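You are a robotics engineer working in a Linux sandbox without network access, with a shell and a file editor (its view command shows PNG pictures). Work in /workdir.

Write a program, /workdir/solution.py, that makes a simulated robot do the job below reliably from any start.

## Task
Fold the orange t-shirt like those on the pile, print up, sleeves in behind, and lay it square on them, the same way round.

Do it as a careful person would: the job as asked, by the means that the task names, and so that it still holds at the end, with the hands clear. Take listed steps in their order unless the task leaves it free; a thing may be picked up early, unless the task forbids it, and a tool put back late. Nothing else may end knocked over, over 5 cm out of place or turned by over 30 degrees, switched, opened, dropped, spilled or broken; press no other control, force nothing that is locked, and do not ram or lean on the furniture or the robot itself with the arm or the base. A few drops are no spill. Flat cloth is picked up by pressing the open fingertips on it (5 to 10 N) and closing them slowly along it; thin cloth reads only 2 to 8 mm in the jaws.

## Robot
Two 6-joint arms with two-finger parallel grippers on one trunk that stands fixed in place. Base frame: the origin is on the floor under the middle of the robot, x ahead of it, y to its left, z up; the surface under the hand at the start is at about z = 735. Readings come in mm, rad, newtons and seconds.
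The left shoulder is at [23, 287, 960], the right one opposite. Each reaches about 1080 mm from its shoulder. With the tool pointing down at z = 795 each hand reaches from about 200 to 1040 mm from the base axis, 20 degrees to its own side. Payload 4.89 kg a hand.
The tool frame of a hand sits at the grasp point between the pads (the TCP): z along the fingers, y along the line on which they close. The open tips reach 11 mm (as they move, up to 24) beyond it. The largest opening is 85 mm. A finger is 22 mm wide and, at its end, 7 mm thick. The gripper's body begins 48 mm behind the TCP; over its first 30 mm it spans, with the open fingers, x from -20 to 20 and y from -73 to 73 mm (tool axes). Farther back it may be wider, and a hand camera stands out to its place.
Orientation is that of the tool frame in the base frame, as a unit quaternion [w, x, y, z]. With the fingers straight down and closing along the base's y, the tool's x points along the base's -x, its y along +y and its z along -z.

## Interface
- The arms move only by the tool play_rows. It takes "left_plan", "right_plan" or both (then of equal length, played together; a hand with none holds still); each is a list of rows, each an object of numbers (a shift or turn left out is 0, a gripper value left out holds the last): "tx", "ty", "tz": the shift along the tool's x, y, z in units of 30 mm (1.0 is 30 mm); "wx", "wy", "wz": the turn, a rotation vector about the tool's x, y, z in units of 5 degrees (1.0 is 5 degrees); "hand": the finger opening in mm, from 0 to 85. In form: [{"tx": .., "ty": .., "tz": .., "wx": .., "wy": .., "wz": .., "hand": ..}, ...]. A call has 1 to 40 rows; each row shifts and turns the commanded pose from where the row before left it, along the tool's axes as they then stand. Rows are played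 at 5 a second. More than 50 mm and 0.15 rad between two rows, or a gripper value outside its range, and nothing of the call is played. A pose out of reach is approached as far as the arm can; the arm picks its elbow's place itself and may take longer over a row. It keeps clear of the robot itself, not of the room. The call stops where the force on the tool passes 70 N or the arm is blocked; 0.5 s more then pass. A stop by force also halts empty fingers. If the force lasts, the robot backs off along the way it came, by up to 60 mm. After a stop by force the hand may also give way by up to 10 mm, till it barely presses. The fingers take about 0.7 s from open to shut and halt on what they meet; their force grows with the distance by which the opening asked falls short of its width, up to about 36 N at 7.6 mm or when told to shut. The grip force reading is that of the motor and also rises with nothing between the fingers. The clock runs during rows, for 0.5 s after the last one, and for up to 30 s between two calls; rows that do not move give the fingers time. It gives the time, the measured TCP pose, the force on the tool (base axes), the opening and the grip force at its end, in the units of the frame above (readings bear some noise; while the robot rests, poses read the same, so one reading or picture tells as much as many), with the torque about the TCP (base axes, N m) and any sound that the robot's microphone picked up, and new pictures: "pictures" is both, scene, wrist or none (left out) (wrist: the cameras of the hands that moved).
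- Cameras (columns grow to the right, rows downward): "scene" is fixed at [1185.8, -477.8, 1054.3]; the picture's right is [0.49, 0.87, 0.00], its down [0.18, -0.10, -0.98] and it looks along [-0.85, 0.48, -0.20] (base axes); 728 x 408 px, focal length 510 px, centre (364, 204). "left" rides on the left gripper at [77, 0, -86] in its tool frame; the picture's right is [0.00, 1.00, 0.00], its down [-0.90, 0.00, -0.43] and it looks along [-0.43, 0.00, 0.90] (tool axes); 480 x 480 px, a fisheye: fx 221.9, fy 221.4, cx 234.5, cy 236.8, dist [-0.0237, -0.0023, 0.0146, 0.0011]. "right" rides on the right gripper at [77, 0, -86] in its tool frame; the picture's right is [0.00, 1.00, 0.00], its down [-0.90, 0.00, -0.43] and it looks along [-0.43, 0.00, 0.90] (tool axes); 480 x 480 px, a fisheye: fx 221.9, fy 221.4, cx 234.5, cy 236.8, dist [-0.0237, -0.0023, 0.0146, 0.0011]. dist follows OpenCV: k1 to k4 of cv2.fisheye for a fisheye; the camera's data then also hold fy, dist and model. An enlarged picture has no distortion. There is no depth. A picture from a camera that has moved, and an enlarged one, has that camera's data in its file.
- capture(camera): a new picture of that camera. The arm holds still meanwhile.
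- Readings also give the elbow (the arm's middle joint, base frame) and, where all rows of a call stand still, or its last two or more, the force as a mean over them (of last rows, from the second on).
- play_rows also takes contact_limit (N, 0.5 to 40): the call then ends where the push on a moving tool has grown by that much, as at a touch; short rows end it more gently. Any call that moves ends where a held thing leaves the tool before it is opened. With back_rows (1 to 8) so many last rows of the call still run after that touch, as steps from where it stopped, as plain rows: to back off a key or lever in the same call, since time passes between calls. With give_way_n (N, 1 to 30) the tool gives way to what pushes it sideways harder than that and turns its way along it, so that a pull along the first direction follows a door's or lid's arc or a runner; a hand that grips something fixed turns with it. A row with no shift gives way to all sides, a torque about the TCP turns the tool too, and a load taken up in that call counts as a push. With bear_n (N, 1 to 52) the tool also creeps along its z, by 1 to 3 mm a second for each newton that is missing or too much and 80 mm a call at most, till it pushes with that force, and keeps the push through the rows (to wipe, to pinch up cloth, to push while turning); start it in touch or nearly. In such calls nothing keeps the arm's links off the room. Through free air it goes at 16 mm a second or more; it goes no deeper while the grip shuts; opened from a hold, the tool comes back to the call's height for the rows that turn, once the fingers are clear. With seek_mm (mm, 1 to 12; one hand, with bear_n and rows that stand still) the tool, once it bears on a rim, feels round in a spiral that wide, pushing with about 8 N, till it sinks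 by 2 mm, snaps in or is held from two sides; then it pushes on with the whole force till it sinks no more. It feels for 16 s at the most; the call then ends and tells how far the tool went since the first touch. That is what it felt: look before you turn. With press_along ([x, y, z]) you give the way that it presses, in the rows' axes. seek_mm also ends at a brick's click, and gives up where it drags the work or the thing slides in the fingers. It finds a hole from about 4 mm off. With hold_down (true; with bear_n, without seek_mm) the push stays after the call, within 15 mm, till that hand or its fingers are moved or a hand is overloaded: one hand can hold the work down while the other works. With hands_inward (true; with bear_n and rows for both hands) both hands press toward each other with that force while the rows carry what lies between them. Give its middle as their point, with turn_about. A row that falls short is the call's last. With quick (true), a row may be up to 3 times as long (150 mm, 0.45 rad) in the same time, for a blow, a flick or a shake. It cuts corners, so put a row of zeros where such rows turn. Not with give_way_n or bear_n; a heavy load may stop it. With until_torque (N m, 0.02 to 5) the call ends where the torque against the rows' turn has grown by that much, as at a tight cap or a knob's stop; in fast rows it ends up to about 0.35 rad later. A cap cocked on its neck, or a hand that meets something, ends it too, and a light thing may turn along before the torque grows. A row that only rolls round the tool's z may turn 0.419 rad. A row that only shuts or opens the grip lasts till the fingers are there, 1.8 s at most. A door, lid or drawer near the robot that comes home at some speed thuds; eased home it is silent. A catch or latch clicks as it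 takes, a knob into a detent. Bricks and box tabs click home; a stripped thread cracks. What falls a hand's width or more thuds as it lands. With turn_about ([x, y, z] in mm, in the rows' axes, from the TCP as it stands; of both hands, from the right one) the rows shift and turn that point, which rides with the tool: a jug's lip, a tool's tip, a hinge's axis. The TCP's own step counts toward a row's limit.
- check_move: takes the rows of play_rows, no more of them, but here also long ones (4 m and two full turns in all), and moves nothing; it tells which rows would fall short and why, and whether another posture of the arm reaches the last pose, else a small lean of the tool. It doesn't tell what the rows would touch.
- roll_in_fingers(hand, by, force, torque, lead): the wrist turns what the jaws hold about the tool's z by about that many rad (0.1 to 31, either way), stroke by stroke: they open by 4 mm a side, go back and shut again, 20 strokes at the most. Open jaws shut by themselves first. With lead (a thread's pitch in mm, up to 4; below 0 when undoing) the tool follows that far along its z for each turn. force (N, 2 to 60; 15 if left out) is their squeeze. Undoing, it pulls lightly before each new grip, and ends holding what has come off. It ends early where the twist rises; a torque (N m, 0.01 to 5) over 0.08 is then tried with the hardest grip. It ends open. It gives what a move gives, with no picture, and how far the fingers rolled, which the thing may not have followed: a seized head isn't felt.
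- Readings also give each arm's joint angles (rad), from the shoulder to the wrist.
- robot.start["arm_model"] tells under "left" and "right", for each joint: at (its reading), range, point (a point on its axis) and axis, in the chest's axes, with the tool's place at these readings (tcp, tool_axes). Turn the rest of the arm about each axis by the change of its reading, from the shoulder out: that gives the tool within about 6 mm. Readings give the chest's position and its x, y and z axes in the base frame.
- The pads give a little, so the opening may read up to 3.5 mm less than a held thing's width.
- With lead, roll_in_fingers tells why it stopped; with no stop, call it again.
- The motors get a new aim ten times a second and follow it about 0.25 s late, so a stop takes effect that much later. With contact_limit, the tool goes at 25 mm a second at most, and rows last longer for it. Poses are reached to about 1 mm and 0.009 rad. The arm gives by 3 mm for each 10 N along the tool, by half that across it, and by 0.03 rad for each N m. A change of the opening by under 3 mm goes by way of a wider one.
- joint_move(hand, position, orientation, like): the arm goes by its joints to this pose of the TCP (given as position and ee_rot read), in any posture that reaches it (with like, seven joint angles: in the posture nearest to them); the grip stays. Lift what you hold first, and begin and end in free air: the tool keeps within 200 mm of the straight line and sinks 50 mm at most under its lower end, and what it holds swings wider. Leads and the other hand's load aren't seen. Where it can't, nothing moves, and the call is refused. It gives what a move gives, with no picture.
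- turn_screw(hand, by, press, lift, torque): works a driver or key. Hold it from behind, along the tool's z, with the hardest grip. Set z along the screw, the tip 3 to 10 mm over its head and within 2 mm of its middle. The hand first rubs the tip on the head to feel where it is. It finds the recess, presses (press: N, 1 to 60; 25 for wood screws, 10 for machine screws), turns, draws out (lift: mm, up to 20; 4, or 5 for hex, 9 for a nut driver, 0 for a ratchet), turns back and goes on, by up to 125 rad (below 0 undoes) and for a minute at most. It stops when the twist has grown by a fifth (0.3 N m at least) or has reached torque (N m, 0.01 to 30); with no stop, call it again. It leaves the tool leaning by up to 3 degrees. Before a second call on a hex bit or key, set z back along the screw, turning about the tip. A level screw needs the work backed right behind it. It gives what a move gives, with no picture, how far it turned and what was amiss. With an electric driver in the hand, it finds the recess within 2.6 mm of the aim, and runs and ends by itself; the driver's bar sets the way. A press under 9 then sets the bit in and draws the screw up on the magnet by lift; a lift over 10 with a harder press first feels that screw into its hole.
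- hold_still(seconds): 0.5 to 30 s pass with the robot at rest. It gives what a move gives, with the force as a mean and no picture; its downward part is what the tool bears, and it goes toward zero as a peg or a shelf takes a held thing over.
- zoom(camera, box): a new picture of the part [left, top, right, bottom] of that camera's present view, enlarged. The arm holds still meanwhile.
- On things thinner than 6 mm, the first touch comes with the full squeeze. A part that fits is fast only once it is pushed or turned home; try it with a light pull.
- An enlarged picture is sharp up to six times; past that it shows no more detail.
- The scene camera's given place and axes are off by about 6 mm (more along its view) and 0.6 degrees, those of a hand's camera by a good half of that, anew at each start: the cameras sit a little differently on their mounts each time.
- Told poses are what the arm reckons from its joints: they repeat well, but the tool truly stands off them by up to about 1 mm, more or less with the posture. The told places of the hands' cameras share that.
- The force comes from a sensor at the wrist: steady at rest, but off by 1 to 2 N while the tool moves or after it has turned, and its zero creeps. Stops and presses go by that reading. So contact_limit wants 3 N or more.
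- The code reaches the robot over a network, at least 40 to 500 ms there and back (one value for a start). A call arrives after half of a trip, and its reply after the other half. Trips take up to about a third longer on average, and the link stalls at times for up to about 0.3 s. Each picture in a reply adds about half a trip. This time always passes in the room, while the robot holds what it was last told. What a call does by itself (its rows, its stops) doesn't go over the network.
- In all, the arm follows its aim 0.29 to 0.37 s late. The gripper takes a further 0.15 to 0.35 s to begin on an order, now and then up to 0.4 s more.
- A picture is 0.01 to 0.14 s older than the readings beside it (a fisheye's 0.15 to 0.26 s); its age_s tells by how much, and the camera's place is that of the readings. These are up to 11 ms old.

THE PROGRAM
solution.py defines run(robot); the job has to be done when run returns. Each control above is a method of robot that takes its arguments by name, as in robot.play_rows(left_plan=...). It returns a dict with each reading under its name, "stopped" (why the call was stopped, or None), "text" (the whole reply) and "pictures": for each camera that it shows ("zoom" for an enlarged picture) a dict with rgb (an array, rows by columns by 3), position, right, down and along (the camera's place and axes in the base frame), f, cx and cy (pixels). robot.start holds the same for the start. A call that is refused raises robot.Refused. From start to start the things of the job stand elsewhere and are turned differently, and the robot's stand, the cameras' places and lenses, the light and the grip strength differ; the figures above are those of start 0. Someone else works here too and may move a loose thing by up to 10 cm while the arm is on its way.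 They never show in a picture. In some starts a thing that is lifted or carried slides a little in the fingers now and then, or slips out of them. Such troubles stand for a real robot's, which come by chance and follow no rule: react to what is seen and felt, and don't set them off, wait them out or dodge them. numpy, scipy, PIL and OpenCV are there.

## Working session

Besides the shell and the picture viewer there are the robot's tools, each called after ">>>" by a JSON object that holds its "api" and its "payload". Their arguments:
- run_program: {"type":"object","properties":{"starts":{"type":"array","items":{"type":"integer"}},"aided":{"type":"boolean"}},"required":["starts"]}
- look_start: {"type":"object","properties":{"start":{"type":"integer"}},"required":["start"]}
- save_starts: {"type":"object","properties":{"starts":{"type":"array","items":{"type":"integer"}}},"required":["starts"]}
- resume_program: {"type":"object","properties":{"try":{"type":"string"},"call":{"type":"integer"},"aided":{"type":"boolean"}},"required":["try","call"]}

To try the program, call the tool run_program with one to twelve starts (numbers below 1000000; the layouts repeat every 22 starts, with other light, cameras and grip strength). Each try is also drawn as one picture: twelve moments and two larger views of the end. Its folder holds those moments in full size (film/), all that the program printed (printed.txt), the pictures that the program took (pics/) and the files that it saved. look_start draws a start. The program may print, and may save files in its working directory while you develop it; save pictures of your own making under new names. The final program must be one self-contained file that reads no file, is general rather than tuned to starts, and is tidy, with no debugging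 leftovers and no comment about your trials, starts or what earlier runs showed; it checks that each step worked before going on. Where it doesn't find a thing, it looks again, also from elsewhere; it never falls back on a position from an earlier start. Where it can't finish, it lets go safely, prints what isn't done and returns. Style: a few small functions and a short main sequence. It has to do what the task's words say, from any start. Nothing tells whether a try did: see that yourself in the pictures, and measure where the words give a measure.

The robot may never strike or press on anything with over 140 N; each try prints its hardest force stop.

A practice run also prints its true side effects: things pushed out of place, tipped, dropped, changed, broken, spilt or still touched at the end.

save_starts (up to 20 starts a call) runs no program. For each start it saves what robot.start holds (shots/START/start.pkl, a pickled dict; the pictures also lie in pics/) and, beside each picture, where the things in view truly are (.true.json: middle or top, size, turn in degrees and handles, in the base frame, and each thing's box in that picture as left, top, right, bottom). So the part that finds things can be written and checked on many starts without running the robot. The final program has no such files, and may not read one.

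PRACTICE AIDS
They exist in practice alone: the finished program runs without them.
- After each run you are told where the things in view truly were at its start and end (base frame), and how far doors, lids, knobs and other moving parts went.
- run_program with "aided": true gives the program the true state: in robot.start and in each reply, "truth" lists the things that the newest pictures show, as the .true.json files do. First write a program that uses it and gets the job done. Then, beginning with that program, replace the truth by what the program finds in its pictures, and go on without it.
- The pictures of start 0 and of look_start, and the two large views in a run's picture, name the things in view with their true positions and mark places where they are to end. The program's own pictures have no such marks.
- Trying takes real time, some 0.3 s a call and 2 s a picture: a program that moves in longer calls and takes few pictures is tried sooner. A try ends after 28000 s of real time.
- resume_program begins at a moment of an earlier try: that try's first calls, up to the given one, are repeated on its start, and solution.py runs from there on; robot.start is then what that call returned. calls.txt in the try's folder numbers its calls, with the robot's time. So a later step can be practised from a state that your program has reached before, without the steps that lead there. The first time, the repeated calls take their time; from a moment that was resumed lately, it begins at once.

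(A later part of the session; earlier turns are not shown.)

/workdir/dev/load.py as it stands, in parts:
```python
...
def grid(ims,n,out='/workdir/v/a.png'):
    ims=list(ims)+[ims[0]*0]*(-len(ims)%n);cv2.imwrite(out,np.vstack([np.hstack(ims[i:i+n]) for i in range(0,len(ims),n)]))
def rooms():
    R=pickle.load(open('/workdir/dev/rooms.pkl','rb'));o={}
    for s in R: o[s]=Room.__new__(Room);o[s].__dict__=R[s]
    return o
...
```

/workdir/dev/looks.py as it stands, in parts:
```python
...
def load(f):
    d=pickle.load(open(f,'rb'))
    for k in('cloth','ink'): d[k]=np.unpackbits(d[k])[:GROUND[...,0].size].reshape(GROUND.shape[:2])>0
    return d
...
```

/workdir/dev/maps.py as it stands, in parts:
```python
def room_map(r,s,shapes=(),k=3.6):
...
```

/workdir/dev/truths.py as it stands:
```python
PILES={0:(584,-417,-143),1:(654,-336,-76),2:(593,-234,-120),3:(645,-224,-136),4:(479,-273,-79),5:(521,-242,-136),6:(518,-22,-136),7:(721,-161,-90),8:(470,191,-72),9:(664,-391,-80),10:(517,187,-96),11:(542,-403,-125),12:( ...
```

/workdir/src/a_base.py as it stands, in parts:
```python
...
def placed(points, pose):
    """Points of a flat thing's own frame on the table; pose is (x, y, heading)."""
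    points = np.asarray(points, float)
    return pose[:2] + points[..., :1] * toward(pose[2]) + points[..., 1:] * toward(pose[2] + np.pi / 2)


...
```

```bash
cd /workdir; cat dev/g_old.py dev/e.py dev/x.py dev/debug.py
```

```text
# ---------------------------------------------------------------- spreading the shirt out

DIAGONAL = 570.0


def ends_of(room, cloth, origin):
    """Holds at the shirt's outermost points that can be pinched, the farthest from origin first."""
    points = GROUND[cloth]
    hull = cv2.convexHull(np.float32(points))[:, 0]
    holds = []
    for point in hull[np.argsort(-norm(hull - origin))]:
        outward = unit(point - points[norm(points - point) < 60].mean(0))
        fingers = point + np.outer([15, -35], outward)
        if (all(norm(point - hold[:2]) > 50 for hold in holds)
                and value_at(room.off_pile, fingers).min() > 15 and value_at(room.free, fingers).min() > 0):
            holds.append(np.r_[point, heading(outward)])
    return holds


def pinch_only(holds, pose, play):
    return [Way(np.array([[*spot, 0, yaw, 0, play]]), 0) for spot, yaw in (gripped(hold, pose) for hold in holds)]


def trail(arms, room, cloth, ends):
    """Hang the shirt from one of these ends and trail it out on the table. Returns where it was let go."""
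    both = np.array([[0, 0, 0], [-DIAGONAL + 20, 0, np.pi]])
    cone = [[25, 20], [-250, 95], [-480, 130], [-560, 80]]

    def options(end):
        for cost, site in sites(room, cone, [both[:, :2]], 0):
            cost += plan(room, pinch_only(both, site, 0.55))[0]
            spin = wrap(2 * (site[2] - end[2])) / 2
            effort, paths = plan(room, [let_go(hang_stops(np.zeros(3), end, site, spin, DIAGONAL - BITE, 1.6))])
            yield cost + effort, paths, site

    ends = [end for end in ends if plan(room, pinch_only([end], np.zeros(3), 0.55))[0] < np.inf]
    _, paths, site = easiest(option for end in ends for option in islice(options(end), 40))
    perform(arms, paths, cloth)
    return site


def stretch(arms, room, cloth, ends):
    """Hang the shirt between two ends and trail it out on the table. Returns where it was let go."""
    source = np.r_[(ends[0] + ends[1])[:2] / 2, heading(ends[0] - ends[1]) - np.pi / 2]
    half = norm((ends[0] - ends[1])[:2]) / 2
    holds = np.array([[0, half, np.pi / 2], [0, -half, -np.pi / 2]])
    side = np.array([[15, half + 15], [-100, 250], [-235, 190], [-375, 150]])

    def options():
        for cost, site in sites(room, side, [[[-60, 260], [-350, -100]], [[-60, -260], [-350, 100]]], -10):
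            spin = wrap(2 * (site[2] - source[2])) / 2
            for spin in (spin, spin - np.pi * np.sign(spin)):
                effort, paths = plan(room, [let_go(hang_stops(hold, source, site, spin, 370, 1.3)) for hold in holds])
                yield cost + effort, paths, site

    _, paths, site = easiest(options())
    perform(arms, paths, cloth)
    return site


def survey(arms):
    import zlib,base64
    t,f,h,p=pickle.loads(zlib.decompress(base64.b85decode(b'c%1FsJ&a`8dEW8r{QwhUof!)UhP{E%!GeGX0^wi)6BIB32OJC-IG9A%a%hYIYecMuz!DH(V-0e-Km!icWTIqa#v3Rw7FNbUP6%6(;&r;Q61wZ$uC9Bl?!9%+J?}Zs`S|||kY;+iZ})kh=k2Pl?rr|JcYgiZZg73`FJJ%cFMj&-@BHbH|MKIXeCIEI_Fvxo`Ja9K@t^(t_U7Av`teVG{Fkr)>dnVL`|+FGzq!46*S+TL&9`2^9A4#bZlCUcar-A%AKiX-`=i_Ir&mAxhpQj{@!P+=ef9RuyD#7T{HH(Jzu8+K{kz-Ge>J?u+c#H#ef#X$vmgB7j{84PcW-V#`uzJp{rh)!00000000000000000000000000000000000000000000000000000000000007`OI1ND$l4RuxFMO~AgsIx{J)IBz&9wjhOy%`VGg8+P~cjcaX41hoNwm9k`00GqN;;4rJ1W>PwqaFefK)o)GdI&%O^}0CfApil?>*A<~00dC4i=!R_5J0^yj(P|{0QI^!>LCCD)a&A?hX4dnuZyD|0uVsGE{=K#Kmhf+IO-t)0o3c_sD}UqP_K)l9s&?Ry)KS=2tWY!x;W|~00GqN;;4rJ1W>PwqaFefK)o)GdI&%O^}0CfApil?>*A<~00dC4i=!R_5J0^yj(P|{0QI^!>LCCD)a&A?hX4dnuZyD|0uVsGE{=K#Kmhf+IO-t)0o3c_sD}UqP_K)l9s&?Ry)KS=2tWY!x;W|~00GqN;;4rJ1W>PwqaFefK)o)GdI&%O^}0CfApil?>*A<~00dC4i=!R_5J0^yj(P|{0QI^!>LCCD)a&A?hX4dnuZyD|0uVsGE{=K#Kmhf+IO-t)0o3c_sD}UqP_K)l9s&?Ry)KS=2tWY!x;W|~00GqN;;4rJ1W>PwqaFefK)o)GdI&%O^}0CfApil?>*A<~00dC4i=!R_5J0^yj(P|{0QI^!>LCCD)a&A?hX4dnuZyD|0uVsGE{=K#Kmhf+IO-t)0o3c_sD}UqP_K)l9s&?Ry)KS=2tWY!x;W|~00GqN;;4rJ1W>PwqaFefK)o)GdI&%O^}0CfApil?>*A<~00dC4i=!R_5J0^yj(P|{0QI^!>LCCD)a&A?hX4dnuZyD|0uVsGE{=K#Kmhf+IO-t)0o3c_sD}UqP_K)l9s&?Ry)KS=2tWY!x;W|~00GqN;;4rJ1W>PwqaFefK)o)GdI&%O^}0CfApil?>*A<~00dC4i=!R_5J0^yj(P|{0QI^!>LCCD)a&A?hX4dnuZyD|0uVsGE{=K#Kmhf+IO-t)0o3c_sD}UqP_K)l9s&?Ry)KS=2tWY!x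;W|~00GqN;;4rJ1W>PwqaFefK)o)GdI&%O^}0CfApil?>*A<~00dC4i=!R_5J0^yj(P|{0QI^!>LCCD)a&A?hX4dnuZyD|0uVsGE{=K#Kmhf+IO-t)0o3c_sD}UqP_K)l9s&?Ry)KS=2tWY!x;W|~00GqN;;4rJ1W>PwqaFefK)o)GdI&%O^}0CfApil?>*A<~00dC4i=!R_5J0^yj(P|{0QI^!>LCCD)a&A?hX4dnuZyD|0uVsGE{=K#Kmhf+IO-t)0o3c_sD}UqP_K)l9s&?Ry)KS=2tWY!x;W|~00GqN;;4rJ1W>PwqaFefK)o)GdI&%O^}0CfApil?>*A<~00dC4i=!R_5J0^yj(P|{0QI^!>LCCD)a&A?hX4dnuZyD|0uVsGE{=K#Kmhf+IO-t)0o3c_sD}UqP_K)l9s&?Ry)KS=2tWY!x;W|~00GqN;;4rJ1W>PwqaFefK)o)GdI&%O^}0CfApil?>*A<~0QggH%RoH^z@K_s2I?sQ-qg!-Pdx^}mwHzY)N=qlsaNHJdJupo^{PBj4+8L`-jpNtBmgh!MHx|#0`Q_<lo9nP03Yf-8B@;!@St9k3H2}l59&3UP!9vROuZ#j>S+KMsh8x0dK|zd>K!?yo(FJ=dPh#F=K)-xUXe5EfdK2&8*)xP5n!EqL(Zuu0<2Om$PD#JfHms<n4_KvutL2av(!TYR;brwmU<|_GWB-MQ%?n0q+X5%>ahTe)XT9zJr-bzdN-D+=K?HHuf`(vV1Rk*%~+<M3@}f<8Ozj@0cNQeV}*J&z#R2ntWnPfn4{i{HR{;_Gt_IbN<AFloO&zPsiy;+Q*XsO^>lzU>ZQ0qJs#kcdM7SX&j&c6UWtp;0|HK{SK=b|fPg9WMqH+z5HO)$2oLHJ0Tb$l@Sq+MFs9xIAL<zaBkFbVq8<`(q}~QU>L~$7>TU3&o)Yjty$qhzV*(D;yWmSbC*VN63%=BI0`93-!JB$ez(BnT{?wBK9Q7guP>%|5)Qb>6Jt|;Ny$2!GvjVQ_S{Zf*B~Y(H5cRNt%2tM*fu4E^0;$IZurojy^$vtm&kNmCuRt*Mz|cGO282^j482otKsfcp&^h%2Y@i+)`ljyx7V4RyZ|eSUp`IDKrmp`c>Y<@$>h^D=o*Fu)F8@aAv7uw?@^7Rb8~Ua0{#NR_p<C+eZ>Am`x}~oEX6nJASL)_(r=A=-r7nI1_2|$ib?;-SXNNwidmlqRJ9J51`zY$+p-1Z0$5BrYJyN$mj(U3Nkh=7d)Z;^c)SZu|o*(+7?tCou{LmeB<)f(wh~B6hA5T3&bVglx1L_f?GwQ+{P>&FOQTN?~dWPtVy6z^_Lqu29bvL0NB6^~3yAAae(Ghjoji|?neyF={MLkFKL)~>N>N%nt>Z+Sj4-&mlH{FhUlIVrH>2}nUL?_fmH>4gV`k?N)CG{-P1$E6$sfUR!sB3OYJxugK-Ev#%X`%z_k{eTx6CF^O+?aZtXrH>{*3|Pv^VAhLryeMpr>?j;^+3@&b;IqcCyK_Y3!Z>_q-dME-zlhPingiyoq~F%Xqvj-NvMa4mZ{sFhI*=KnY!I+sHcjCsmq;+daP)dy4$I!=Za>jtDTH`uxOUL+R3N~i&m+dosN34Xq39x38_bmMyZRPkb1Oele*U_sb`BOscW5-dbntjy47i^r;8S;Tb-7Ax@eHP)QPFbi}t8Hotk>SXpg$nsj26S=BO*3oO-}$jk?k4sV9uqs2iQ0dctUoy3iS@M~t?p`<#P%#%PMV&RM93jHamToP~PGXo<Sbd8nt1hN#P&iF(Xvh`P*~sK<<UsJontdd_Huy2{z82aQ&!o1Bk&(rAUc$@!=!jYg=8oRNCeXoI@PIjLujHmG}?lX})@g1W|8sfUdgs9T(udfI4!y2P2O$BhQ4OPrZ{+^C<r!?~&Fjq0f@oSk~$sGhpQ*{KJP+Nm3ypL*h`oVvgQ>XD;z>H-U>M~=Fw`>UXyIjW|vuY`K&sF}LG8tSQ|X6p88sHcvKsmm*(9y{u#?yib@?x>f#yDI9rqgv|f%BTmATB)0>qn<n}r7o_Jdi1E2y0}8>(W6f4-YThQk1DBaE2SPjs-&*1lzRB6k-D{7>gl6G>e7m-$B+7`JFBLiKkB3IteSfMsE)d_a_Rt38+Bv#)Cr(A>c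;A+6F_Cug)M+O0@Ov_*Al2RKwZ>*ErB`%R7G9aBB(<^P1J2IgE|FNL|xWGsAE7y)MYJ%ItJ83-PK~KgFr3RO)ZBy3DiQ})N-hkKqb^gEr>b_)Ir_TlBlyl71T8?iaHEbL0!|LsKY=F)GaNGIt^4nUDCp+<3I(}B`u6P4wO&b(bA~%K=ITSEsi=6luq5y@~9I*>C_D^k2(<)PF>IfsUtzz)cq`xIun#l-Om!KGeObR^(>M)6qHQe&N8V}LCMtZER#AF6ii*tLaAdxxzyb(l{yy`OI^)kse?hW)YUAOIvA8n-OO^SlR=@>#VnXQ8Wc)h%z~+-L7CLOESWkR6iHpnqN&3{iPWtun>rnoNZrb^snbD$)TJz(Iv$iq-O19a^Fevkoh+R?9~4Jj$>OO4LTS{EET1|d6h>Xh3aBGOVbq1JfI1?SMcv0Ls6#?Y)NQPTIwh1u-NrhoQ$j)1WvqlcCX_?n#cHU7LNU};tcE%$ltSIaim0PP8Pq+jiaIQmK;6Q6sgr|>x_Qk}2a43x4eN$FXjoA<sdwu95lmef%v1LQGt{L(9Cd%1rw$lG>hjrAPZIzD00000000000000000000000000000000000fTdsmoBKc9zPbJA)myLLeY*R_?W=EncKf5->!(*g{D-R_{_)$tynXdAKL7qt|NdR&2MPcH0000000000000000000000000000000000000000000000000000000007|3RSncbLN(M?g%@>AdZNx6ZBX~vkb0EBJoRQgP!9s|rQVf$>M;QR)Z5~yhX4dnuZyD|0uVsGE{=K#Kmhf+IO-t)0o3c_sD}UqP_K)l9s&?Ry)KS=2tWY!x;W|~00GqN;;4rJ1W>PwqaFefK)o)GdI&%O^}0CfApil?>*A<~00dC4i=!R_5J0^yj(P|{0QI^!>LCCD)a&A?hX4dnuZyD|0>tVnf^t<JsD}Wps+zE4XCRlP3U)Qiv;=|7289YGX+m5Ht%{wH*`!dP6itXLVsxK#Fq#x9aF)1z6QY_J@y1!1ObRJ21-0<<rC`q^w=Y75!WO_}R4}r*8RtoDe)(?hW$a7<lTpFOOdd-~ZGZXv&RBi?JusOSLd_0-E|8_97GA!T>_X(mHAvFX^4JUuLFOkv7syglfiGW7+_nYg?JSegv=Cr^^0R>~C3X4bUax*N`*?7(Bn>T(*}ULuVe+#tT}tZWi@kToQkseuC*=q+Z(;CrFJ4M&DZq;_kN@abq%3MdlFkqd<_ABQ$5K$2UhetowsI7<07++vB@1(3`Toqp%a>l?_ti~hZLUt*AtK&VPD}Bvz1;d^n|s&oOFTswSd1wwJ=3sfKPGjVGcg<^`mo#{S&Q?MOdS<lsgJ0`xoPH(YOVE0(%}3=lSiG_`y=SDf@t=r(8d1bF0Y7a{3wh^7cTcFYjbtdrGQ%a)WNGi8Twj+)OnzIK85hBPwKK3B7Gz%n@=M=>yxyp<;al=3g%S_&-SD&YC&?uf`WNf!m~U{n_7+xsi0tfo$%~V%Ayt|Lo6tlXD4D_tv%^uf!<=)zMb%UwPY<Vi*-6E&q~<do$z_BR2?mibv`K0O4=cv@OZ669W9M<J}A#h+F_lz_)6(&S`^E0P@=W8!#lD1N=chq4y$BfZXul2+%7x;y!LONl~{YFltnGb`hcLan9y2uvoBsvdrKphU&+3nMY=d4BsLqvVnl1%t-W+1ZPP|r_OfK#Cj=9-IV?uB7Tx-b7t*$Dgjp#Iw|zpeFrUL>LTk~jzj!Ha!$KI=vS<+_LcE0>mJ(WxZvDlJY1{R|u$D!OnGvEb<gk>`YH|xNznHdJ9c-IfuBag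))<O<T39TnL|MJUeTeZQwoP~;;5@OBAu$0hxaP$A*k+w}4(iF5nabrTX*%%fBS`Tja<$h@!G$DCcOA$ROM4C-uF`)I_)-RPf?M#i;OFBjPSbYk3;U5;SwS1-IX-5_@?#**bIz_}-N+&S2Y+=XtFzW4dN;^jAWeYpHhLKgyChZtefLvKe*D$)wnIxVg3Xm!4=oVV^IfvAPL;*4-9a}=HPN$ZBk|;oyprbozS?q)|j1s+w?VxG1(-BS>?TM_Qb-UA$O&4;(B?vA}cmY>msgQ4cdLJLH393SZ-UR#}ki`!}!r<(vQcxF4DNg!@@Sr(5<bv8zOm$MOf;Yv%QGk#-l+&GLdk{i!Zj>OP5CwH7%@PC>oEs(ZZ$wGuNw5Lo@*f*TsIxp4A9b|+$3_wAERV%U9WDQ{QG`0XWAIVO6Pz0*sIxl;A9XyzxnUqWICXa}elIB1M;$Nf+z?sL(mT;C)d|1S^6TvQc{AMG5Rpa18~bwUx{())|EMys$sHkLGcw6}%SA3+vX|coVBZK_5F3(B(A%!EcE#9Va8}F8urt|3hh!7<wyUgN(%_19NLUWciVn#r=xvu-zNW$TDv`1sm=Pb6QPA5ivwT&P>s29bL2xEMB&(peU1#yKCYP&1+JfLrd`NadZ@bdMWeqM?iInxgjQEfYgWh(j`Kv}>s~YLbfm!h(Sq8oBTEq2BKCBw0DFzlrhh!S`#)~EU@~8?4T7fmuA(;lf@nRwW1$2AtOMz9<A(;lf@nY-@GKvn#H0X^NV`q?2bV#N_Z@d^ggN&j>vJKkqY8$UqA@fdPU35yeK^tCe<E83j-U+OW4#_m=jTh_tj>f(eSQQ<TZO|L9#?Bz0=#*@O-gq^>r-^)`Q?d<u<JH(1WE7i{Y0w)l#?Bz8*py6z-gq%~206v1WE%9wi?K7vDK;h3pf_HOok32qDVYYn@nT&+)y&Rh7n_o4&>Jtt&LF4QluUEpb}@DaS;eMgn)9}cu`|djHYL-Xw_S{#K~}LTS?0X$TJzW2ey!T1Xa&~9rev7&wo5HtFy?AiNm2`}h)u~X=WQ2SzGUq6s*$W3SP+|%RnFV4vvSS&3sxdwIWQ|WC99mbU1#N@1{bVD%64E*Y)VEsZ@bLeMJ=vag{1YsjM$Wna^7~CwQCw&u?{KQfjO}$8Rfj~GHaKNzhWg4mIL$RQnJc<<8@Xp8Gpq}q$~$!#ieAG^Tz9}Tr&QOl}K3*%!*6ND(8*YS-E8V6)Tal9GDfCl2y(dud{N=_$yW-WjQb_G9{y&w_RrKlJQrpM8a-hR%A+6Id8nq$~6tHScjzbz?{gGjB?&~nYC*gT(J%*%YiwuDH-Lw?J{eZjK5+f5|#t=B2zNTdD~^yE*XEtN+j$C=0%2Nl(Wa1>@K`k^tq-Ni+lTw5_SXgB11BY+5c62ue#|28(%8w0vXv=0iI$*GKx9+HBCOS>4hS$kdZ+L5GFb!o0LQ9kn96Hz0l?><g_(-Y!@AoP0B%KNc4ftTxjDpG75+qX4V4n3C1Sm&>r}_cHl?0e6{)4+;VwyKC?m+vGXr9W77(rzFzRfQ^+$%WKl}O{_P9>@T_VdCC$))B=r(+%fR|jKtk$uanwTq0;t!;Q4awKpk5b8Jp>?tdR-j#5P$&cb#c@~00OAj#ZeCd2%ugUM?D0<pL$yc>M67)c>Y#72ET#jp${j27{KA>yNACYU+(h}xwkm~DS^;KreQfc6cVbRD$ZNtbS(yl19h5VYB+C+(~X}Sj?`%eD*w1e4mWme7*nSis`TTQIo!ypVM3i|sM1ec=4|7phADNL!OA{up`(o&8cwLw3|I1LOC4=gMKGlfbBl71TkL4#N`fhMnj4gR+F}PASrUw?!`!6Q<CZ(w$d+JC9p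)y59=G7ZMz#cF>M*w{^RxxeHNGf#pbm4JB9B}0SfhJ_BXyV?6?ojD#~R%e9I3<HsJ!ErJ=N%*;7A?jR>d8+?4cSo1qbRdw<_(pg%35pD0rX_bF;FJTl!25nt}s$nA;U~+|oyC(iIHUVQyE_af_d*NmnpXhZ&)q<CZ^BldfQ(4l_n6$E{$XHf4dM4l_n6$E{$VMs2~KI?O0#9Jhvf8np#`>M)}eaoj4#Y19_%sl$v@!f~sZrdeN5aLRu4$E{<Sc7;K~F?*38w~}F+^#vuz>_>gvN@i);7^uUHB|dH~qcm&`)L}-G9=DoN8a4*%Frz7tThAm78v}Ki@r1{%XOO0y>76>vc)H_OG)T+JbWa_o0o8G9nxkoFdZ!N4fa<t4jnTF=ol}QtL37-yrfA%nzNy1Bp*U_`Q#5W(-_&6m%6i<&hM1%~y;6s1Dd%x3n_;5%^hq72seH$+ZH9^3(<gP9wsIY}x)G+TPnXnT+RAm@>L!@1KRr^1X)Moi>l<LY0(D3ornMZ$t#E+p3e+KWnC8+Sx5oJ;Y*2sHVcJW6+#1K1v_rj7hiNbMajP6($_jNy9cBV)k6Y*Tl6I&!>M#>Xd)zvQm$pQGQD>P%$^%zAytFOqi#p3R(jB<g;iYX+U({J9lI*~>&MtM2dZNxUl|%=wc67;$)Dd--siZk@y`xLrqpqmKOeMv6D;`|(9`!^WW-2MpTk+h|7pWiWEK^Bw;F<@Qx<@@xXPHEr16Mt_q$TQ%I!k-W4qWxv5>}`?>MV^VJaOGqOH`jOsk5|{^u(1<EkSj<rOwh&(i7J{H2dcCOP!^iv?s28X7<hLmpV&BDNkJe%<P-fFLjoNP7Y>y;`&FHq&%HcXKCr=T!tsEe`3iB)FE}2rcRD!cH#yGma;>=QD<rD^i)PCZed_aOVk;4mbOk0Wpd&s=9RifJyB<A?DR|)2X10qS<2K2b(Y4?&J=&%HpZ2wO?^;jY3=MtvBzy>TKO8)K6RGn&Q270+(w3#wN#B$XPH6Naa);H-c~hE9cBg*r)_3bc}vwgb($G$KWsCD%H68QspHIG>si|wQ}$N1P911^+m71MkaAb5N9v5NZ8=v<1Ib>X9;rjNw&7eYjU#`7dZbR-TJX7=nnw2ebV;4ExxkaPHH_Tt>6AKVb74noYZST5(<yb#_Cn6q*d%h7r&H>f6YxJ=Ym>;_oo=afPQdqQ&CMZuc{-)eIR(#?H8%!De|n_OISH?WwKoPyfqJA4TBX4uh#J%%b<ipe&OlY6?x=$nX>kOq3iU^wv_z8=5EZCH>ZBFg9Dt}m9a1N)(B}D74eF3O>iil#zNkMvQb(O#tEU(Br$_3jvupM6ssi;$opol-9$nR+9;vg=tKFlE>eD54)_Jvia#er2qz*f$hR?04PnXnTXVmh!MeXU6I_!L!KDMYmol>WrP1A=~wWm+&v~y|u(4z8mN}YBljh|Umo=&OL&ZO}ptJ>2kb=+CBeqdF3I;D;~hvp9~>Q1lJac9u}c}3mnmOAhB+CQzTJKa(To>~Wo6*Z@G>eSQe;h3V*^iCanGCdqpRhr(Zb5Ep$BeF9p>fF=l;D|eRMn#=_678SR5mlyl>e$n0|AdaJG<{R2o<;{pbVQ};nmY4DdN`vas!h+-k*Ctb868z|I;M_1kq(Y{PgR_bsUuILgCib@debv?<Y}~j!UwA2^h}+33ay`SOx2s7sWVTY_47@LYST4!=Jpyt-U(4{x~9(DUfZWTrRq)B)S+8z`f%q&t?8RObYm@_ZH}lleN%^Stl^{0Qq`t!>eNj&d$1*{*7QxCx}|0hwn$W(&Z$#3)atobh)UBrb?Sy1J=PjkYZ??XOm*yL+C0@d<KA>EXr9{8?KF9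)OYFPTtDu?c0=L!TnJ!9Hp#Fr-Rg$&629M++VT(EwG~4_^r_kV$e5CDBPr}BVIp!pqJCLW;P3lM3h%-i<Ol#-ym8DKy2pe;zcvEWaJl=9Os(pc@&X8?dZJj1W#!@vdaN4PZO)m88?Z{lLhJ{T$Wu{qdIeH@$?P^od)KkTo&E}&wKvb{>sgvBx_hFQF@|;8kYmhq0-F=w(-cvaT&r4FTCaIG=W|{9j6>{**vRA8F>Lf>5W_w3voIAJN&1#oA$#It1-cbq1&MtSe+NDl%m+g+Gv}5O%yIJj0C%MaYM^oCVv&&qphN+X><@zy$!VaBZ=3+HWo#ZZ4n+rR$K;B-pOr7Ljh7YH>Gv}ALS1nT~xy#b$(vGZ<vsG<VC%Mb=u&J;UOXTfU%hXBkCI4`WJF!CEUbRe}<X-BJrnm!3WG+_2)Jg88{$NTwuSWK2HA|i3Ug8g?wBw3ouU4znK{{zanDWl6k-b~3QU|%0_Jb+zxGK4;)vn`2C*2+X-{{pQue>1|pVyD?#f6V2$vdcpO<xe|Vl2VGf-~Uin}mG$ZA;S#TojRt$D1TBiv8tlV%!AyiU`HyZPFIS{_0gRZUTHogyQiwNqb^`@yZxC0lp$a@pzl0HL<>UZETAGZxNw*yiLlQSYNw3#!Y~)?V<R*O~RHKU%EopRe-1Mp?JMfx{{b)xk|=OfTxI1{N5;4M+~o9E88Z(Q%oqHZ<MAZc2}*JZ57}rDiqH*N>dTDt5(dk3h)ybisu_8X^7QDt7h5-_=yU|_l;6C#Oj)LGj0Ps#D(JfMhOaHbjjKo*8!JpOl5cJ&BNbK=tp96$?7HO1XgWK<>95iZ)9H&lPk6$NiQ(5AM@^F=TAeKgfn@uSCR(Z;E~z9WJSTjbk@G9Owu`du}_j)3$b`fiwm|PabGYl+m(0ouBPdnyx1qn@G7id(cpTm$k3VIji<dWoh?xYzNbqUG`L(dGWDio2I*{xGUnZ$UoZY@4aroTjv1u0CCZq0dw#j-tF<IgZ+d1B&z2~o-tFntVlUQ~OvUM#K|WiejC;2{GFy?YI^8nJXG@fE@0Pon6}g(zFN=IOL}~GEO)k}*OvUM#MLZj#jC!{`GFy|WI6WJUdUHO9zxhWQ{;n1-6?LH|<*7~Qj+6FH<usp%zj#NvtqwC+in&mm(iaAMp+5$5lF#wazDZh@BIY`cO4$?4d6@fpCewIEfALMyrW4z*(yo;4z^sR{uV*re=k(<sN!nCm^Hmy_su);yq5W5*e;vKe*`vD)Nt!fb>qVNDpc3#kis3wxNjl@dj9zgyNP|XfyhP*DlmULmDV!xT31@e*K!-P){B8c?5rx=Ts>WG10HG!!tS54^K&LCTa`o+fh%Hy6ViHHRNe145oV?!BTgCRlsAA385;W|1mH+&$Jg*&92kWXe!#7)0D6S0&+SUe9n#dul3@O^y22q;GA*Ku|%GL-~oX8-i3rX7622q;GVtW-5)vXDlFp<UPDkN%K8&qi`hpkOW)wVXM(nJ;;i;%8wEf8giJht^9Vc%LH$`YAu=|RfAwLq06GTBgrw2iBuC`n`!+=A4VtDY!Glwh_6!ZKDu6&Fe{Qvzul>!3;tML6$(xQ{guWrZS~cR<_5N~q$3-gyJGU95#FFBIUc0O~f@L6jCsq%LD6)G?tP>MmA89TbY8u3|ORL7^1tCRRip70RIQVO7*&p#<s{)=QlnRMgFDjyh1Jrfyg_)Ir0Fx=FoL=Z|3O%3z+l7nq?g1>&gt(>!&+5K@=VmU@~100000000000000000000000000000000000001og`v3gh@Q2$sw;#QF>(#qYcfYuO^{vlte{_5O^y=wfJ^kOmynXfUo45Y_(e3BI8eaPL&DG=EXV0Gf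;174)|9QH*d*jc)|DC_no&^8^00000005w5*Y`L7*Ia*X|LgT<JeRdUU+;XUJ$*gDThGQ5IG?o7pZ#a~XyG=z<@hC!?{EE@oAvHtO5=G=|2&<kUoKBZx5sC<C$qPHEhRHdYyY=lLPG|_OT&^m{>$^b+cBBv4}Ty2{Nn8PoMi4NI+x6Dl+13F%x;v-@oi5XUVDFgKAX(&lBHyxXPZNbPVZ+1$7FV+WOfgmH20R%y*X~gqe(KyzrS?17bKI^`RBC5=c7XsPbN9-Z_{LsxjlNwkz~S6Q#ifH**i_<{J!ZlnJ1&qek5~r{5*7+-{Ga_kE%~Ud-)`D{y2Lsnd!X}$&6=ue8hS^y1zcX&ks#z@A1Rus?%g1k3QE8|9-fq>D~2cPY(CRPbT-;hs^ww*}1nkZp`jv_OIRTrMv#4Q3pt7EH;_lB$*}S`}h|p$&Bx54!cA$OUdj;^V%CfdOqKfOSv2$M-PvY&yzVkS|*vX@l+3APagk#{#xT)=01<@W?p{!b>)x%$yl3zoOZrL=Z`I(?~Y%;96q~Ezt%kdE4CXyOL=%EXYM(*z0<VDxBZTuKLg#f<yl?&_u(}TpL;%aw@>c>{_?*0$FEQ>U2E-Q=+UvUbKf;N+|NvJ(@yVG_>H^WxMV(Y_v>@X%s<yZTyN<+1iiX`c)WVN9X`_^9w|?E;K?YPkYtX}>pyw8=8N6<y8wrKmhpW}zxOjkGKblJ@^E`OO6KtBb}5<NY%(u))91nFlR3QBQZoHMHoKh6^Mz!l_v_2a9A0yr%wv+d=u$G*56Qe(NoKeE?cME*yKI(|*_(d9=EYeu<7aPre@64#-S-~vS@yT_{mgzsU%1=&yOGPu3|q65%%$(o@Lhnh;ZfPJDdTyaCiBJJ1g{_V=lSRvw7o+z`&(Qxd>7#0+HJ`v_g{@%KYV68B=cgF%%g>5emhC#@EPsJLNeDR<7Jx6_<6?DWDfU3OUeA^ESb}-neNQXg=F|_Hn^P3&HZgDnHQsE4$lM3Co|rQ7c<F>|COI=x_-FNA8zN#yncARwv^01y~Dm7-hS?$X8QH)Tr#I$?e?C`_$R@R(>Xi>m_9duocW`Zc@O(Cp6hxt$JZg5IftM58$TyD{@K~N=edqQ4|x3Pfa$Z#r`H?bbBu4tN8zWv;JW~qp6Olt3GuLJkmsHooj%iZXavt_?p;de@^=B|ehP5z?JmE!<@eBoNA7;*_`KEdx&HcW7p6@=e|hM4xWY5(E1BVWu$#NbxWC(dvwQFA!>jKF-M)ME-qk<vzTW+Q_mz8`{ORaX+?ufWa=2w0N)aBr?>&BTH`jmKy>s=!hG~6p_5Rg2ciH@I_vPJnZtkD`T;H2*x%8CGeq%nlYx<XWo!_!C!|lVnz4_)Y*+VwN^Drb6WB-gu+{Wy0-@SXwcShNK>atn8S0I;5_Rkf^Zp<{B!@bSx)qCvkUaj58WuMHjF<(b)%y9eg?%w8|tHUFK{k_ejm1I7+TEF$4%kW*{!^SLi)jylVqqO1P=JCqbynl81)_XEG8*{jg9|=5JN#>oa`P+N$cKCC@x$Kh}Hs<~4jTvtHdx;OPhI^ZrD_<Rcv-@YyTc5e?llh(D#thkf=<X@L8a)O$Pv`50+czG!9$mYy{H-=-xDCm?e|59+yvpz0?Vr4EeHxPaz%-ftZJ*40SIf_NeRcPKkGJ2i+<LWt1dt+`{q4Q0<=?0A<-_f(3%6cf-+kS2<C3}bHQ#A=K3P6FOXiTx;b%O4JGp&%cI(&m{ZC?kcy;+U&B^Eag7KrX;kyinWNsdQu4cG>F?;LT^~29byuSE#`8b*RuhY+Ohg^pHjNje8r@^NWx0{pOF|EEGzpKCh-r4%s<R3ij$^QP`@1AMMWq6FWPv&^fG5kc$CzIQ!lUv`W-;3Y>Jo9^3%eUdP+VJP?$qe@%)1SS0d7soVuil-1r+A;v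;p^}5^CtVh56KLF_kA>XegBOAIGNv`{7lUB_c85r!rb@S_vs8@pO2p<+5dgGzZw4i;f6=r$7H^^|1UT`o&48;$E>jQQxK2bJ@)t+lHor5_<YI-o4%VfP3GqQCu?7y{Nxh$rin~{;_~a!ZTPxx`15eTvF*9GFK3f^`S3l^ettG4#59@xPvq^t`Wtc>z7`xmpY`?T@8+*1gE=qHk~w}Y@|*jwHTIh`yyVNx$$anXJekAq&ceKDGKXx&UvGSMe=q)JR5JV9TryZPpUn8{jv<-hbK6a1HmAv8+4!gK&;Q%i{cYHm!`JCAqj%>MlJRu<Q~B4s)1TQNKZEkp?M~e09FoDh>zSRI-p0x7{~OvbB9qzQ$mO!R&t`MU9DZlOqr1mg@yV!9U5EW={>#Z6{%i9`(T@X2#@BG4JpS*!my_B5%>Sp+$*50Ui^HR(rDP8OJ@adq-~R99lEV4(A;;guG?&Zqw<_;%Pu$;0#@_r-gN=W$+}!if``a;@m%DEwvXLFVXw!)wzc(`dPS$)f$KS2}BI0XJ^#sZ_m(1~Y_&)vPnPd*%@!G%L{-^m!#@2Y^=f8o$FPSHslTn|(WaEjS|Hg#l@0WQwNoJhh{w3RzQJ=kR=esceS&i4D$6@E&_59%x!tnE9<YH;=QStG9XDONS?;AZP6PAto<YimS<@mn`H#~m!N#+ahXE)U+FWu7DDv$0zTOA)ckAHUj@oxP4uExpu?v47~HCRt({9DDw$&A0hwtt@B`17xR&u*$uU9aP#uj6+Fj>bQ`H#{3X{>fKzN#VFTr~gX|<Nw91^Y40&e=hmb^PB23*68%J+WB{#r=RhTzfEg5`H69Iv9@%dbN;=6^WS7Pex8kFtj#}mUi$rW*OO$XKi5w#w${J8S-b6a)92gB#a2u*r;iv&#@g0o9-Ta5BbRjM6PSPL_<t95xRFar$EnZ#+xbg)L{=sqE0>F0%0(_UAQ=Dv00203`{wqeS8u&~_v!8zx39kS+3k;Rub*B$ef#b&-@bY4KmYsN&wn+%?Cn?o_Sv&%KlsBP_kW)5?%we8KY9N@{_;Qk^_QRj*YExJ|M8#x=wJWioB#Dc|Mu7a_aFb?zxv+(x^Hg3^Zx<5jg*f')))
    r=arms.room=Room.__new__(Room);r.table=depth_in(t);r.free=depth_in(f);r.heights=h;r.set_pile(p);return r
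PICS='scene'
def carries(room, depth, pack, length, goal, flip, level):
    holds = [hold_at(depth, pack, -length / 2, y, 180) for y in (68, -68)]
    drop = length - 27
    descent = [(drop - 15, level + drop + 12, 0.35, 1), (drop - 35, level + drop - 20, 0.45, 1),
               (0.4 * drop, level + 0.58 * drop, 0.6, 0.8), (0, level + 22, 0.7, 0.8)]
    source, end = (within(pose, 27 - length / 2, 0, np.pi) for pose in (pack, goal))
    for ways in laying(holds, source, end, flip, descent):
        yield plan(room, ways)
def run(robot):
    arms = Arms(robot)
    room = survey(arms)
    cloth,_=look_at_shirt(arms, room, np.array([762.,30]),400,15)
    pack,size=pack_of(cloth,np.array([762.,30,0]))
    holds=[hold_at(depth_in(cloth), pack, -119, y, 180) for y in (68, -68)]
    poses=list(np.linspace(pack,[630,0,-90*DEG],6));poses.append(within(poses[-1],-50))
    ways=[way_through(h,[[*placed(relative(h[:2],pack),p),24,p[2]+np.pi,.5,1] for p in poses]) for h in holds]
    perform(arms,plan(room,ways)[1],cloth,THICK,150);goal=poses[-1]
    cloth,_=look_at_shirt(arms, room, goal[:2],400,15);widths(cloth,goal)
    pack,size=pack_of(cloth,goal)
    perform(arms,easiest(carries(room,depth_in(cloth),pack,size[0],room.pile,True,PILE_HEIGHT))[1],cloth,THICK,150)
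    pile_pic(arms,room)
def widths(cloth,site):
    pts = relative(GROUND[cloth], site);a,b=pts[:,0].min(),pts[:,0].max()
    L('len',_r([a,b]),'widths',[_r(np.percentile(pts[abs(pts[:,0]-x)<5,1],[0,100])) for x in np.linspace(a+25,b-35,6)])
def flat(arms,room):
    cloth, ink = look_at_shirt(arms, room, np.array([660.,25]), 480, 4)
    pose, m = locate(trace(mirrored(SHIRT)), depth_in(cloth)); L(pose, m);pose[2]=wrap(pose[2]);return cloth,pose
def pile_pic(arms,room):
    pic=view(arms,room.pile[:2],400);P=placed(np.moveaxis(np.mgrid[200:-200:-1,200:-200:-1],0,-1),room.pile)
    im=np.uint8(np.moveaxis(colours_at(pic,at(P,TABLE+55)),0,-1))[...,::-1].copy();cv2.rectangle(im,(93,78),(307,322),(255,255,0));cv2.imwrite('side_top.png',np.pad(im,((0,0),(82,83),(0,0))));L(_S['truth'])
    side_view(arms,room.pile[:2],'z')
def pack_of(cloth,pose):
    for _ in range(2):
        lo,hi=np.percentile(relative(GROUND[cloth],pose),[2,98],axis=0);size=(hi-lo)/.96
        pose=refine(rectangle(size),depth_in(cloth),within(pose,*(lo+hi)/2))
    L('pack',_r(pose[:2]),round(pose[2]/DEG,1),_r(size));return pose,size

# ---- dev hooks
import pickle, time, traceback
PICS=globals().get('PICS');VERBOSE=globals().get('VERBOSE');_T0=time.time();_S={'n':0,'truth':None}
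def L(*a):
    with open('log.txt','a') as f: print(*a,file=f)
def _r(x): return np.round(np.asarray(x,float)).astype(int).tolist()
def _wrapf(name,after=None,before=None):
    f=globals()[name]
    def g(*a,**k):
        if before: before(*a,**k)
        try: r=f(*a,**k)
        except Setback as e:
            if not getattr(e,'seen',0): L('  SETBACK in',name,':',e);e.seen=1
            raise
        if after: after(r,*a,**k)
        return r
    globals()[name]=g
_play=Arms.play
def _p(self,rows,**o):
    if PICS and any(self.holds(h) or 30<self.state[h+'_width']<40 and self.pose(h)[0][2]>765 for h in rows): o['pictures']=PICS
    ok=_play(self,rows,**o);s=self.state
    if not ok and 'contact_limit' not in o: L('  ! play',s['stopped'],[l for l in s['text'].split('\n') if 'reach' in l],[(_r(s[h+'_position']),s[h+'_joint angles'],s[h+'_width']) for h in rows])
    for l in s['text'].split('\n'):
        if 'sound' in l: L('  ! ',l)
    if VERBOSE: L('     .',round(s['time'],1),len(next(iter(rows.values()))),o,[(round((self.pose(h)[0]+24*self.pose(h)[1][:,2])[2]-TABLE),_r(s[h+'_ft_force']),s[h+'_width']) for h in rows],(s['stopped'] or '')[:60])
    return ok
Arms.play=_p
_move=Arms.move
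def _m(self,paths,**k):
    ok=_move(self,paths,**k)
    for h,(t,a) in paths.items():
        if ok and norm(self.pose(h)[0]-t[-1])>7: L('   off',h,self.state['time'],_r(self.pose(h)[0]-t[-1]))
    return ok
Arms.move=_m
def _pic(self,hand):
    r=self.robot.capture(camera=hand);_S['pic']=r['pictures'][hand]
    _S['truth']=next((t for t in r.get('truth') or [] if t['name']=='orange t-shirt'),None)
    return _S['pic']
Arms.picture=_pic
def _look(r,arms,room,*a,**k):
    _S['n']+=1;t=_S['truth'];n=f"{int(arms.state['time']):04d}"
    pickle.dump(dict(pic=_S['pic'],cloth=np.packbits(r[0]),ink=np.packbits(r[1]),truth=t,pile=room.pile),open(f'look{n}.pkl','wb'))
    L(f"look{n} real={time.time()-_T0:.0f} area={r[0].sum()*CELL**2/1e3:.0f} ink={r[1].sum()}",t and (_r(t['own_corners']+[t['neck']]),t['lies_open'],t['top_z']))
_wrapf('look_at_shirt',_look)
def _perf(arms,paths,*a,**k):
    for h,p in paths.items():
        s=p.way;L(f"  go {h} t={arms.state['time']:.0f} cpu={time.process_time():.0f} cost={p.cost:.1f} from {_r(s[0,:2])} yaw {wrap(s[0,3])/DEG:.0f} to {_r(s[-2,:3])} yaw {wrap(s[-1,3])/DEG:.0f} tilts {_r(np.arccos(-p.axes[:,2,2].clip(-1,1))/DEG)}")
_wrapf('drift',lambda r,*a:L('   drift',r))
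_wrapf('pinch',lambda r,arms,paths,*a:L('   pinched',[(h,arms.state[h+'_width'],arms.state[h+'_grip_force'],round((arms.pose(h)[0]+24*arms.pose(h)[1][:,2])[2]-TABLE)) for h in paths]))
_wrapf('perform',None,_perf)
_wrapf('easiest')
_wrapf('look_at_pile',lambda r,arms,room,*a:L('pile',_r(room.pile[:2]),round(room.pile[2]/DEG,1)))
def side_view(arms,spot,name):
    hand=min(HANDS,key=lambda h:abs(norm(homeward(h,spot))-850));home=unit(homeward(hand,spot));back,height=260,200
    x,z=unit(at(height*home,-back)),unit(at(-back*home,-height));axes=np.column_stack([x,np.cross(z,x),z])@turn([0,.25,0])
    arms.travel({hand:joints_for(hand,at(spot+back*home,TABLE+height)-axes@CAMERA,axes)})
    cv2.imwrite(f'side_{name}.png',arms.robot.zoom(camera=hand,box=[115,100,355,270])['pictures']['zoom']['rgb'][...,::-1])
_run=run
def run(robot):
    try: _run(robot)
    except Exception: L(traceback.format_exc())
    L(f'end real={time.time()-_T0:.0f}')
```

```bash
cd /workdir; cat dev/last.py dev/looks.py dev/load.py dev/mont.py dev/sub.py dev/mk.sh; cat dev/maps.py | head -40; ls runs | tr '\n' ' ' | cut -c1-2500; ls runs/024_start0 | head -30; cat /tmp/h.py | head -60
```

```text
import sys;_a=sys.argv;__name__='x';exec(open('/workdir/dev/looks.py').read())
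ims=[]
for D in sorted(glob.glob('/workdir/runs/*'))[-int(_a[1]):]:
    print(''.join(l[:230] for l in open(D+'/log.txt') if not l.startswith(('   drift','pile'))))
    ims+=[tile(f,400,560,12) for f in sorted(glob.glob(D+'/look*.pkl'))[1:]]+[cv2.resize(cv2.imread(f),(565,400)) for f in sorted(glob.glob(D+'/side*.png'))]
ims=ims or [np.zeros((20,20,3),np.uint8)];rows=[[]]
for im in ims:
    if sum(i.shape[1] for i in rows[-1])+im.shape[1]>2000: rows.append([])
    rows[-1].append(im)
rows=[np.hstack(r) for r in rows];W=max(r.shape[1] for r in rows)
cv2.imwrite('/workdir/v/a.png',np.vstack([np.pad(r,((0,0),(0,W-r.shape[1]),(0,0))) for r in rows]))
exec(open('/workdir/dev/load.py').read())
def rdirs(run): return sorted(glob.glob(f'/workdir/runs/{run}_start*'),key=lambda d:int(d.split('start')[1]))
def load(f):
    d=pickle.load(open(f,'rb'))
    for k in('cloth','ink'): d[k]=np.unpackbits(d[k])[:GROUND[...,0].size].reshape(GROUND.shape[:2])>0
    return d
def tile(f,size=260,span=700,z=8,draw=None):
    d=load(f);c=np.array(cv2.minEnclosingCircle(np.float32(GROUND[d['cloth']]))[0]);k=span/size
    P=c-k*(np.moveaxis(np.mgrid[:size,:size],0,-1)-size/2)
    im=np.uint8(np.moveaxis(colours_at(d['pic'],at(P,TABLE+z)),0,-1))[...,::-1].copy()
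    px=lambda p:tuple(int(v) for v in ((c-np.asarray(p)[:2])/k+size/2)[::-1])
    if d['truth']:
        for t,p in zip('hhssn',d['truth']['own_corners']+[d['truth']['neck']]): cv2.putText(im,t,tuple(np.add(px(p),[-4,4]).tolist()),0,.45,(255,255,0))
    if draw: draw(im,px,d)
    cv2.putText(im,f.split('start')[1].replace('/look',' ')[:-4],(2,12),0,.45,(0,255,255));return im
if __name__=='__main__':
    run,sl,cols,size=sys.argv[1:5];sl=slice(*[int(x) if x else None for x in sl.split(':')]);span=int(sys.argv[5]) if len(sys.argv)>5 else 700
    grid([tile(f,int(size),span) for D in rdirs(run) if len(sys.argv)<7 or D.split('start')[1] in sys.argv[6:] for f in sorted(glob.glob(D+'/look*.pkl'))[sl]],int(cols))
import pickle,glob,time,sys
for _f in sorted(glob.glob('/workdir/src/*.py')): exec(compile(open(_f).read(),_f,'exec'))
exec(open('/workdir/dev/truths.py').read())
def views(s): return pickle.load(open(glob.glob(f'/workdir/runs/02[12]_start{s}/views.pkl')[0],'rb'))
def true_pile(s):
    T=np.array(PILES[s%22],float);T[2]=(T[2]+90)*DEG;return T
def grid(ims,n,out='/workdir/v/a.png'):
    ims=list(ims)+[ims[0]*0]*(-len(ims)%n);cv2.imwrite(out,np.vstack([np.hstack(ims[i:i+n]) for i in range(0,len(ims),n)]))
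def rooms():
    R=pickle.load(open('/workdir/dev/rooms.pkl','rb'));o={}
    for s in R: o[s]=Room.__new__(Room);o[s].__dict__=R[s]
    return o
def why(room,hand,way):
    parked=arm_at(HANDS[hand=='left'],PARKED)[2]
    print(hand,[int(np.isfinite(postures(room,hand,s,i==0,parked)[1]).sum()) for i,s in enumerate(way)],path_for(room,hand,way) is not None)
import sys,cv2,numpy as np
# usage: mont.py out cols height files...
out,cols,H=sys.argv[1],int(sys.argv[2]),int(sys.argv[3]);ims=[]
for f in sys.argv[4:]:
    im=cv2.imread(f);im=cv2.resize(im,(int(im.shape[1]*H/im.shape[0]),H),interpolation=cv2.INTER_AREA if H<im.shape[0] else cv2.INTER_CUBIC)
    p=f.split('/');cv2.putText(im,(p[1][:14]+' ' if p[0]=='runs' else '')+p[-1][:-4],(4,14),0,.45,(0,255,255),1);ims.append(im)
rows=[np.hstack(ims[i:i+cols]) for i in range(0,len(ims),cols)];W=max(r.shape[1] for r in rows)
cv2.imwrite(out,np.vstack([np.pad(r,((0,0),(0,W-r.shape[1]),(0,0))) for r in rows]))
def sub(f,*prs):
    s=open('/workdir/'+f).read()
    for a,b in zip(prs[::2],prs[1::2]):
        assert a in s,(f,a)
        s=s.replace(a,b)
    open('/workdir/'+f,'w').write(s)
cd /workdir; cat src/*.py dev/x.py dev/e.py dev/debug.py > solution.py; python3 -m pyflakes solution.py 2>/dev/null | grep -v redefinition | head; date
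def room_map(r,s,shapes=(),k=3.6):
    P=np.array([1250,800])-k*np.moveaxis(np.mgrid[:int(1000/k),:int(1400/k)],0,-1)
    g=lambda m:value_at(np.float32(m),P)
    im=np.zeros(P.shape[:2]+(3,),np.uint8);im[g(r.table)>0]=(160,60,0);im[g(r.free)>0]=90
    im[value_at(r.heights,P,10)>130]=(0,0,160);im[g(r.off_pile)<0]=(0,120,255)
    px=lambda p:np.int32((np.array([1250,800])-p)/k)[...,::-1]
    for y in(420,-420):
        for R,c in((926,(0,200,0)),(1065,(0,200,200))): cv2.circle(im,tuple(px(np.array([60,y])).tolist()),int(R/k),c)
    for sh,c in shapes: cv2.polylines(im,[np.ascontiguousarray(px(sh))],True,c)
    cv2.putText(im,str(s),(5,270),0,.7,(0,255,255),2);return im
003_start4 004_start1 004_start20 004_start23 004_start4 005_start0 005_start1 005_start12 005_start15 005_start2 005_start20 005_start23 005_start4 005_start5 005_start7 005_start8 005_start9 006_start1 006_start2 006_start20 006_start4 006_start7 008_start20 008_start26 008_start4 008_start42 008_start48 008_start64 008_start70 008_start86 008_start92 009_start42 010_start42 011_start42 012_start42 013_start42 014_start42 015_start42 016_start42 017_start42 018_start42 019_start42 020_start42 021_start0 021_start1 021_start10 021_start2 021_start3 021_start4 021_start5 021_start6 021_start7 021_start8 021_start9 022_start11 022_start12 022_start13 022_start14 022_start15 022_start16 022_start17 022_start18 022_start19 022_start20 022_start21 023_start42 024_start0 024_start1 024_start10 024_start12 024_start15 024_start20 024_start21 024_start3 024_start4 024_start6 024_start7 024_start8 025_start6 026_start42 027_start42 028_start42 029_start42 030_start42 031_start42 032_start42 033_start42 034_start42 035_start42 036_start42 037_start42 038_start42 
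calls.txt
film
film.png
log.txt
look0030.pkl
look0062.pkl
look0095.pkl
look0134.pkl
pics
printed.txt
solution.py
exec(open('/workdir/dev/load.py').read());exec(open('/workdir/dev/maps.py').read());R=rooms()
c=CREASE-SEAM
def side_ways(pose,side,hem=216):
    f,holds=side_frame(pose,side);holds[1,1]=hem*side
    W=ways_for(holds,along(f,[(0,0,0,0,32),(c+12,34,80,0,50),(2*c,18,180,-30,45)]));W[0][1:,5]+=.7
    return W
def spread_ways(pose):
    return ways_for([[0,196,30*DEG],[0,-196,-30*DEG]],along(ahead_of(pose,151),[(-300,300,0,0,60),(-100,110,0,0,70),(0,20,0,10,80)]))
def pinchable(r,pose,side,hem=216):
    P=np.array([[108,240],[118,272],[-hem,140],[-hem-10,178]])*[1,side]
    return np.stack([value_at(r.open,pose[:,:2]+p[0]*toward(pose[:,2])+p[1]*toward(pose[:,2]+np.pi/2)) for p in P]).min(0)
def pts(pose,P): 
    P=np.asarray(P,float);return pose[:,None,:2]+P[:,:1]*toward(pose[:,2])[:,None]+P[:,1:]*toward(pose[:,2]+np.pi/2)[:,None]
if __name__=='__main__':
  ims=[]
  for s in map(int,sys.argv[2:]):
    r=R[s];t0=time.time()
    poses=np.array(list(product(np.arange(450,1000,15.),np.arange(-500,700,15.),np.arange(-180,180,7.5)*DEG)))
    P=pts(poses,[[151,196],[151,-196],[108,240],[108,-240]]);d=[norm(homeward(h,P)) for h in HANDS]
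    poses=poses[(np.minimum(*d).max(1)<1075)]
    m=np.min([pinchable(r,poses,1,170),pinchable(r,poses,-1,170),value_at(r.open,pts(poses,rectangle(np.array([460,200]))[::5])).min(1)+10],0)
    o=np.argsort(-m)[:2500];out=[];n=0
    for i in o:
        if m[i]<-40 or len(out)>=30:break
        p=poses[i];n+=1
        if all(plan(r,W)[0]<np.inf for W in (side_ways(p,1,170),side_ways(p,-1,170),spread_ways(p))): out.append(np.r_[p[:2],p[2]/DEG,m[i]])
    print(s,'geom',m.max().round(),n,len(out),[x.round().astype(int).tolist() for x in out[::10]],f'{time.time()-t0:.0f}s',flush=True)
```

View /workdir/start0/pics/000_scene.png

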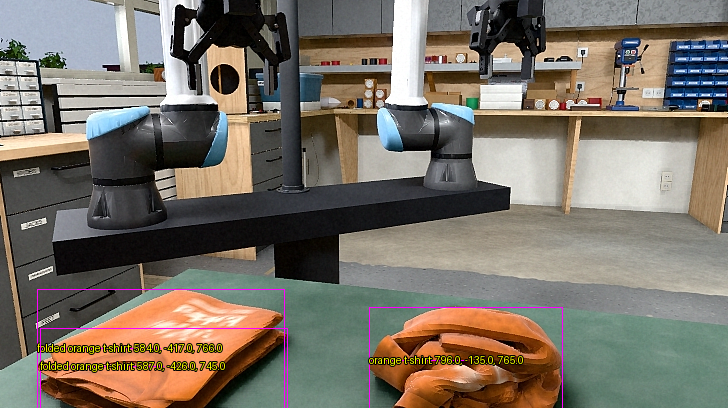

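```bash
cd /workdir; python3 dev/looks.py 024 0:4 8 240 750; cp v/a.png v/b.png; cat > /tmp/m.py <<'E'
exec(open('/workdir/dev/load.py').read());exec(open('/workdir/dev/maps.py').read());R=rooms()
grid([cv2.resize(room_map(R[s],s,[(placed([[0,0],[150,0]],R[s].pile),(255,255,255))]),None,fx=.85,fy=.85) for s in range(22)],6)
E
python3 /tmp/m.py
```

```text
(no output)
```

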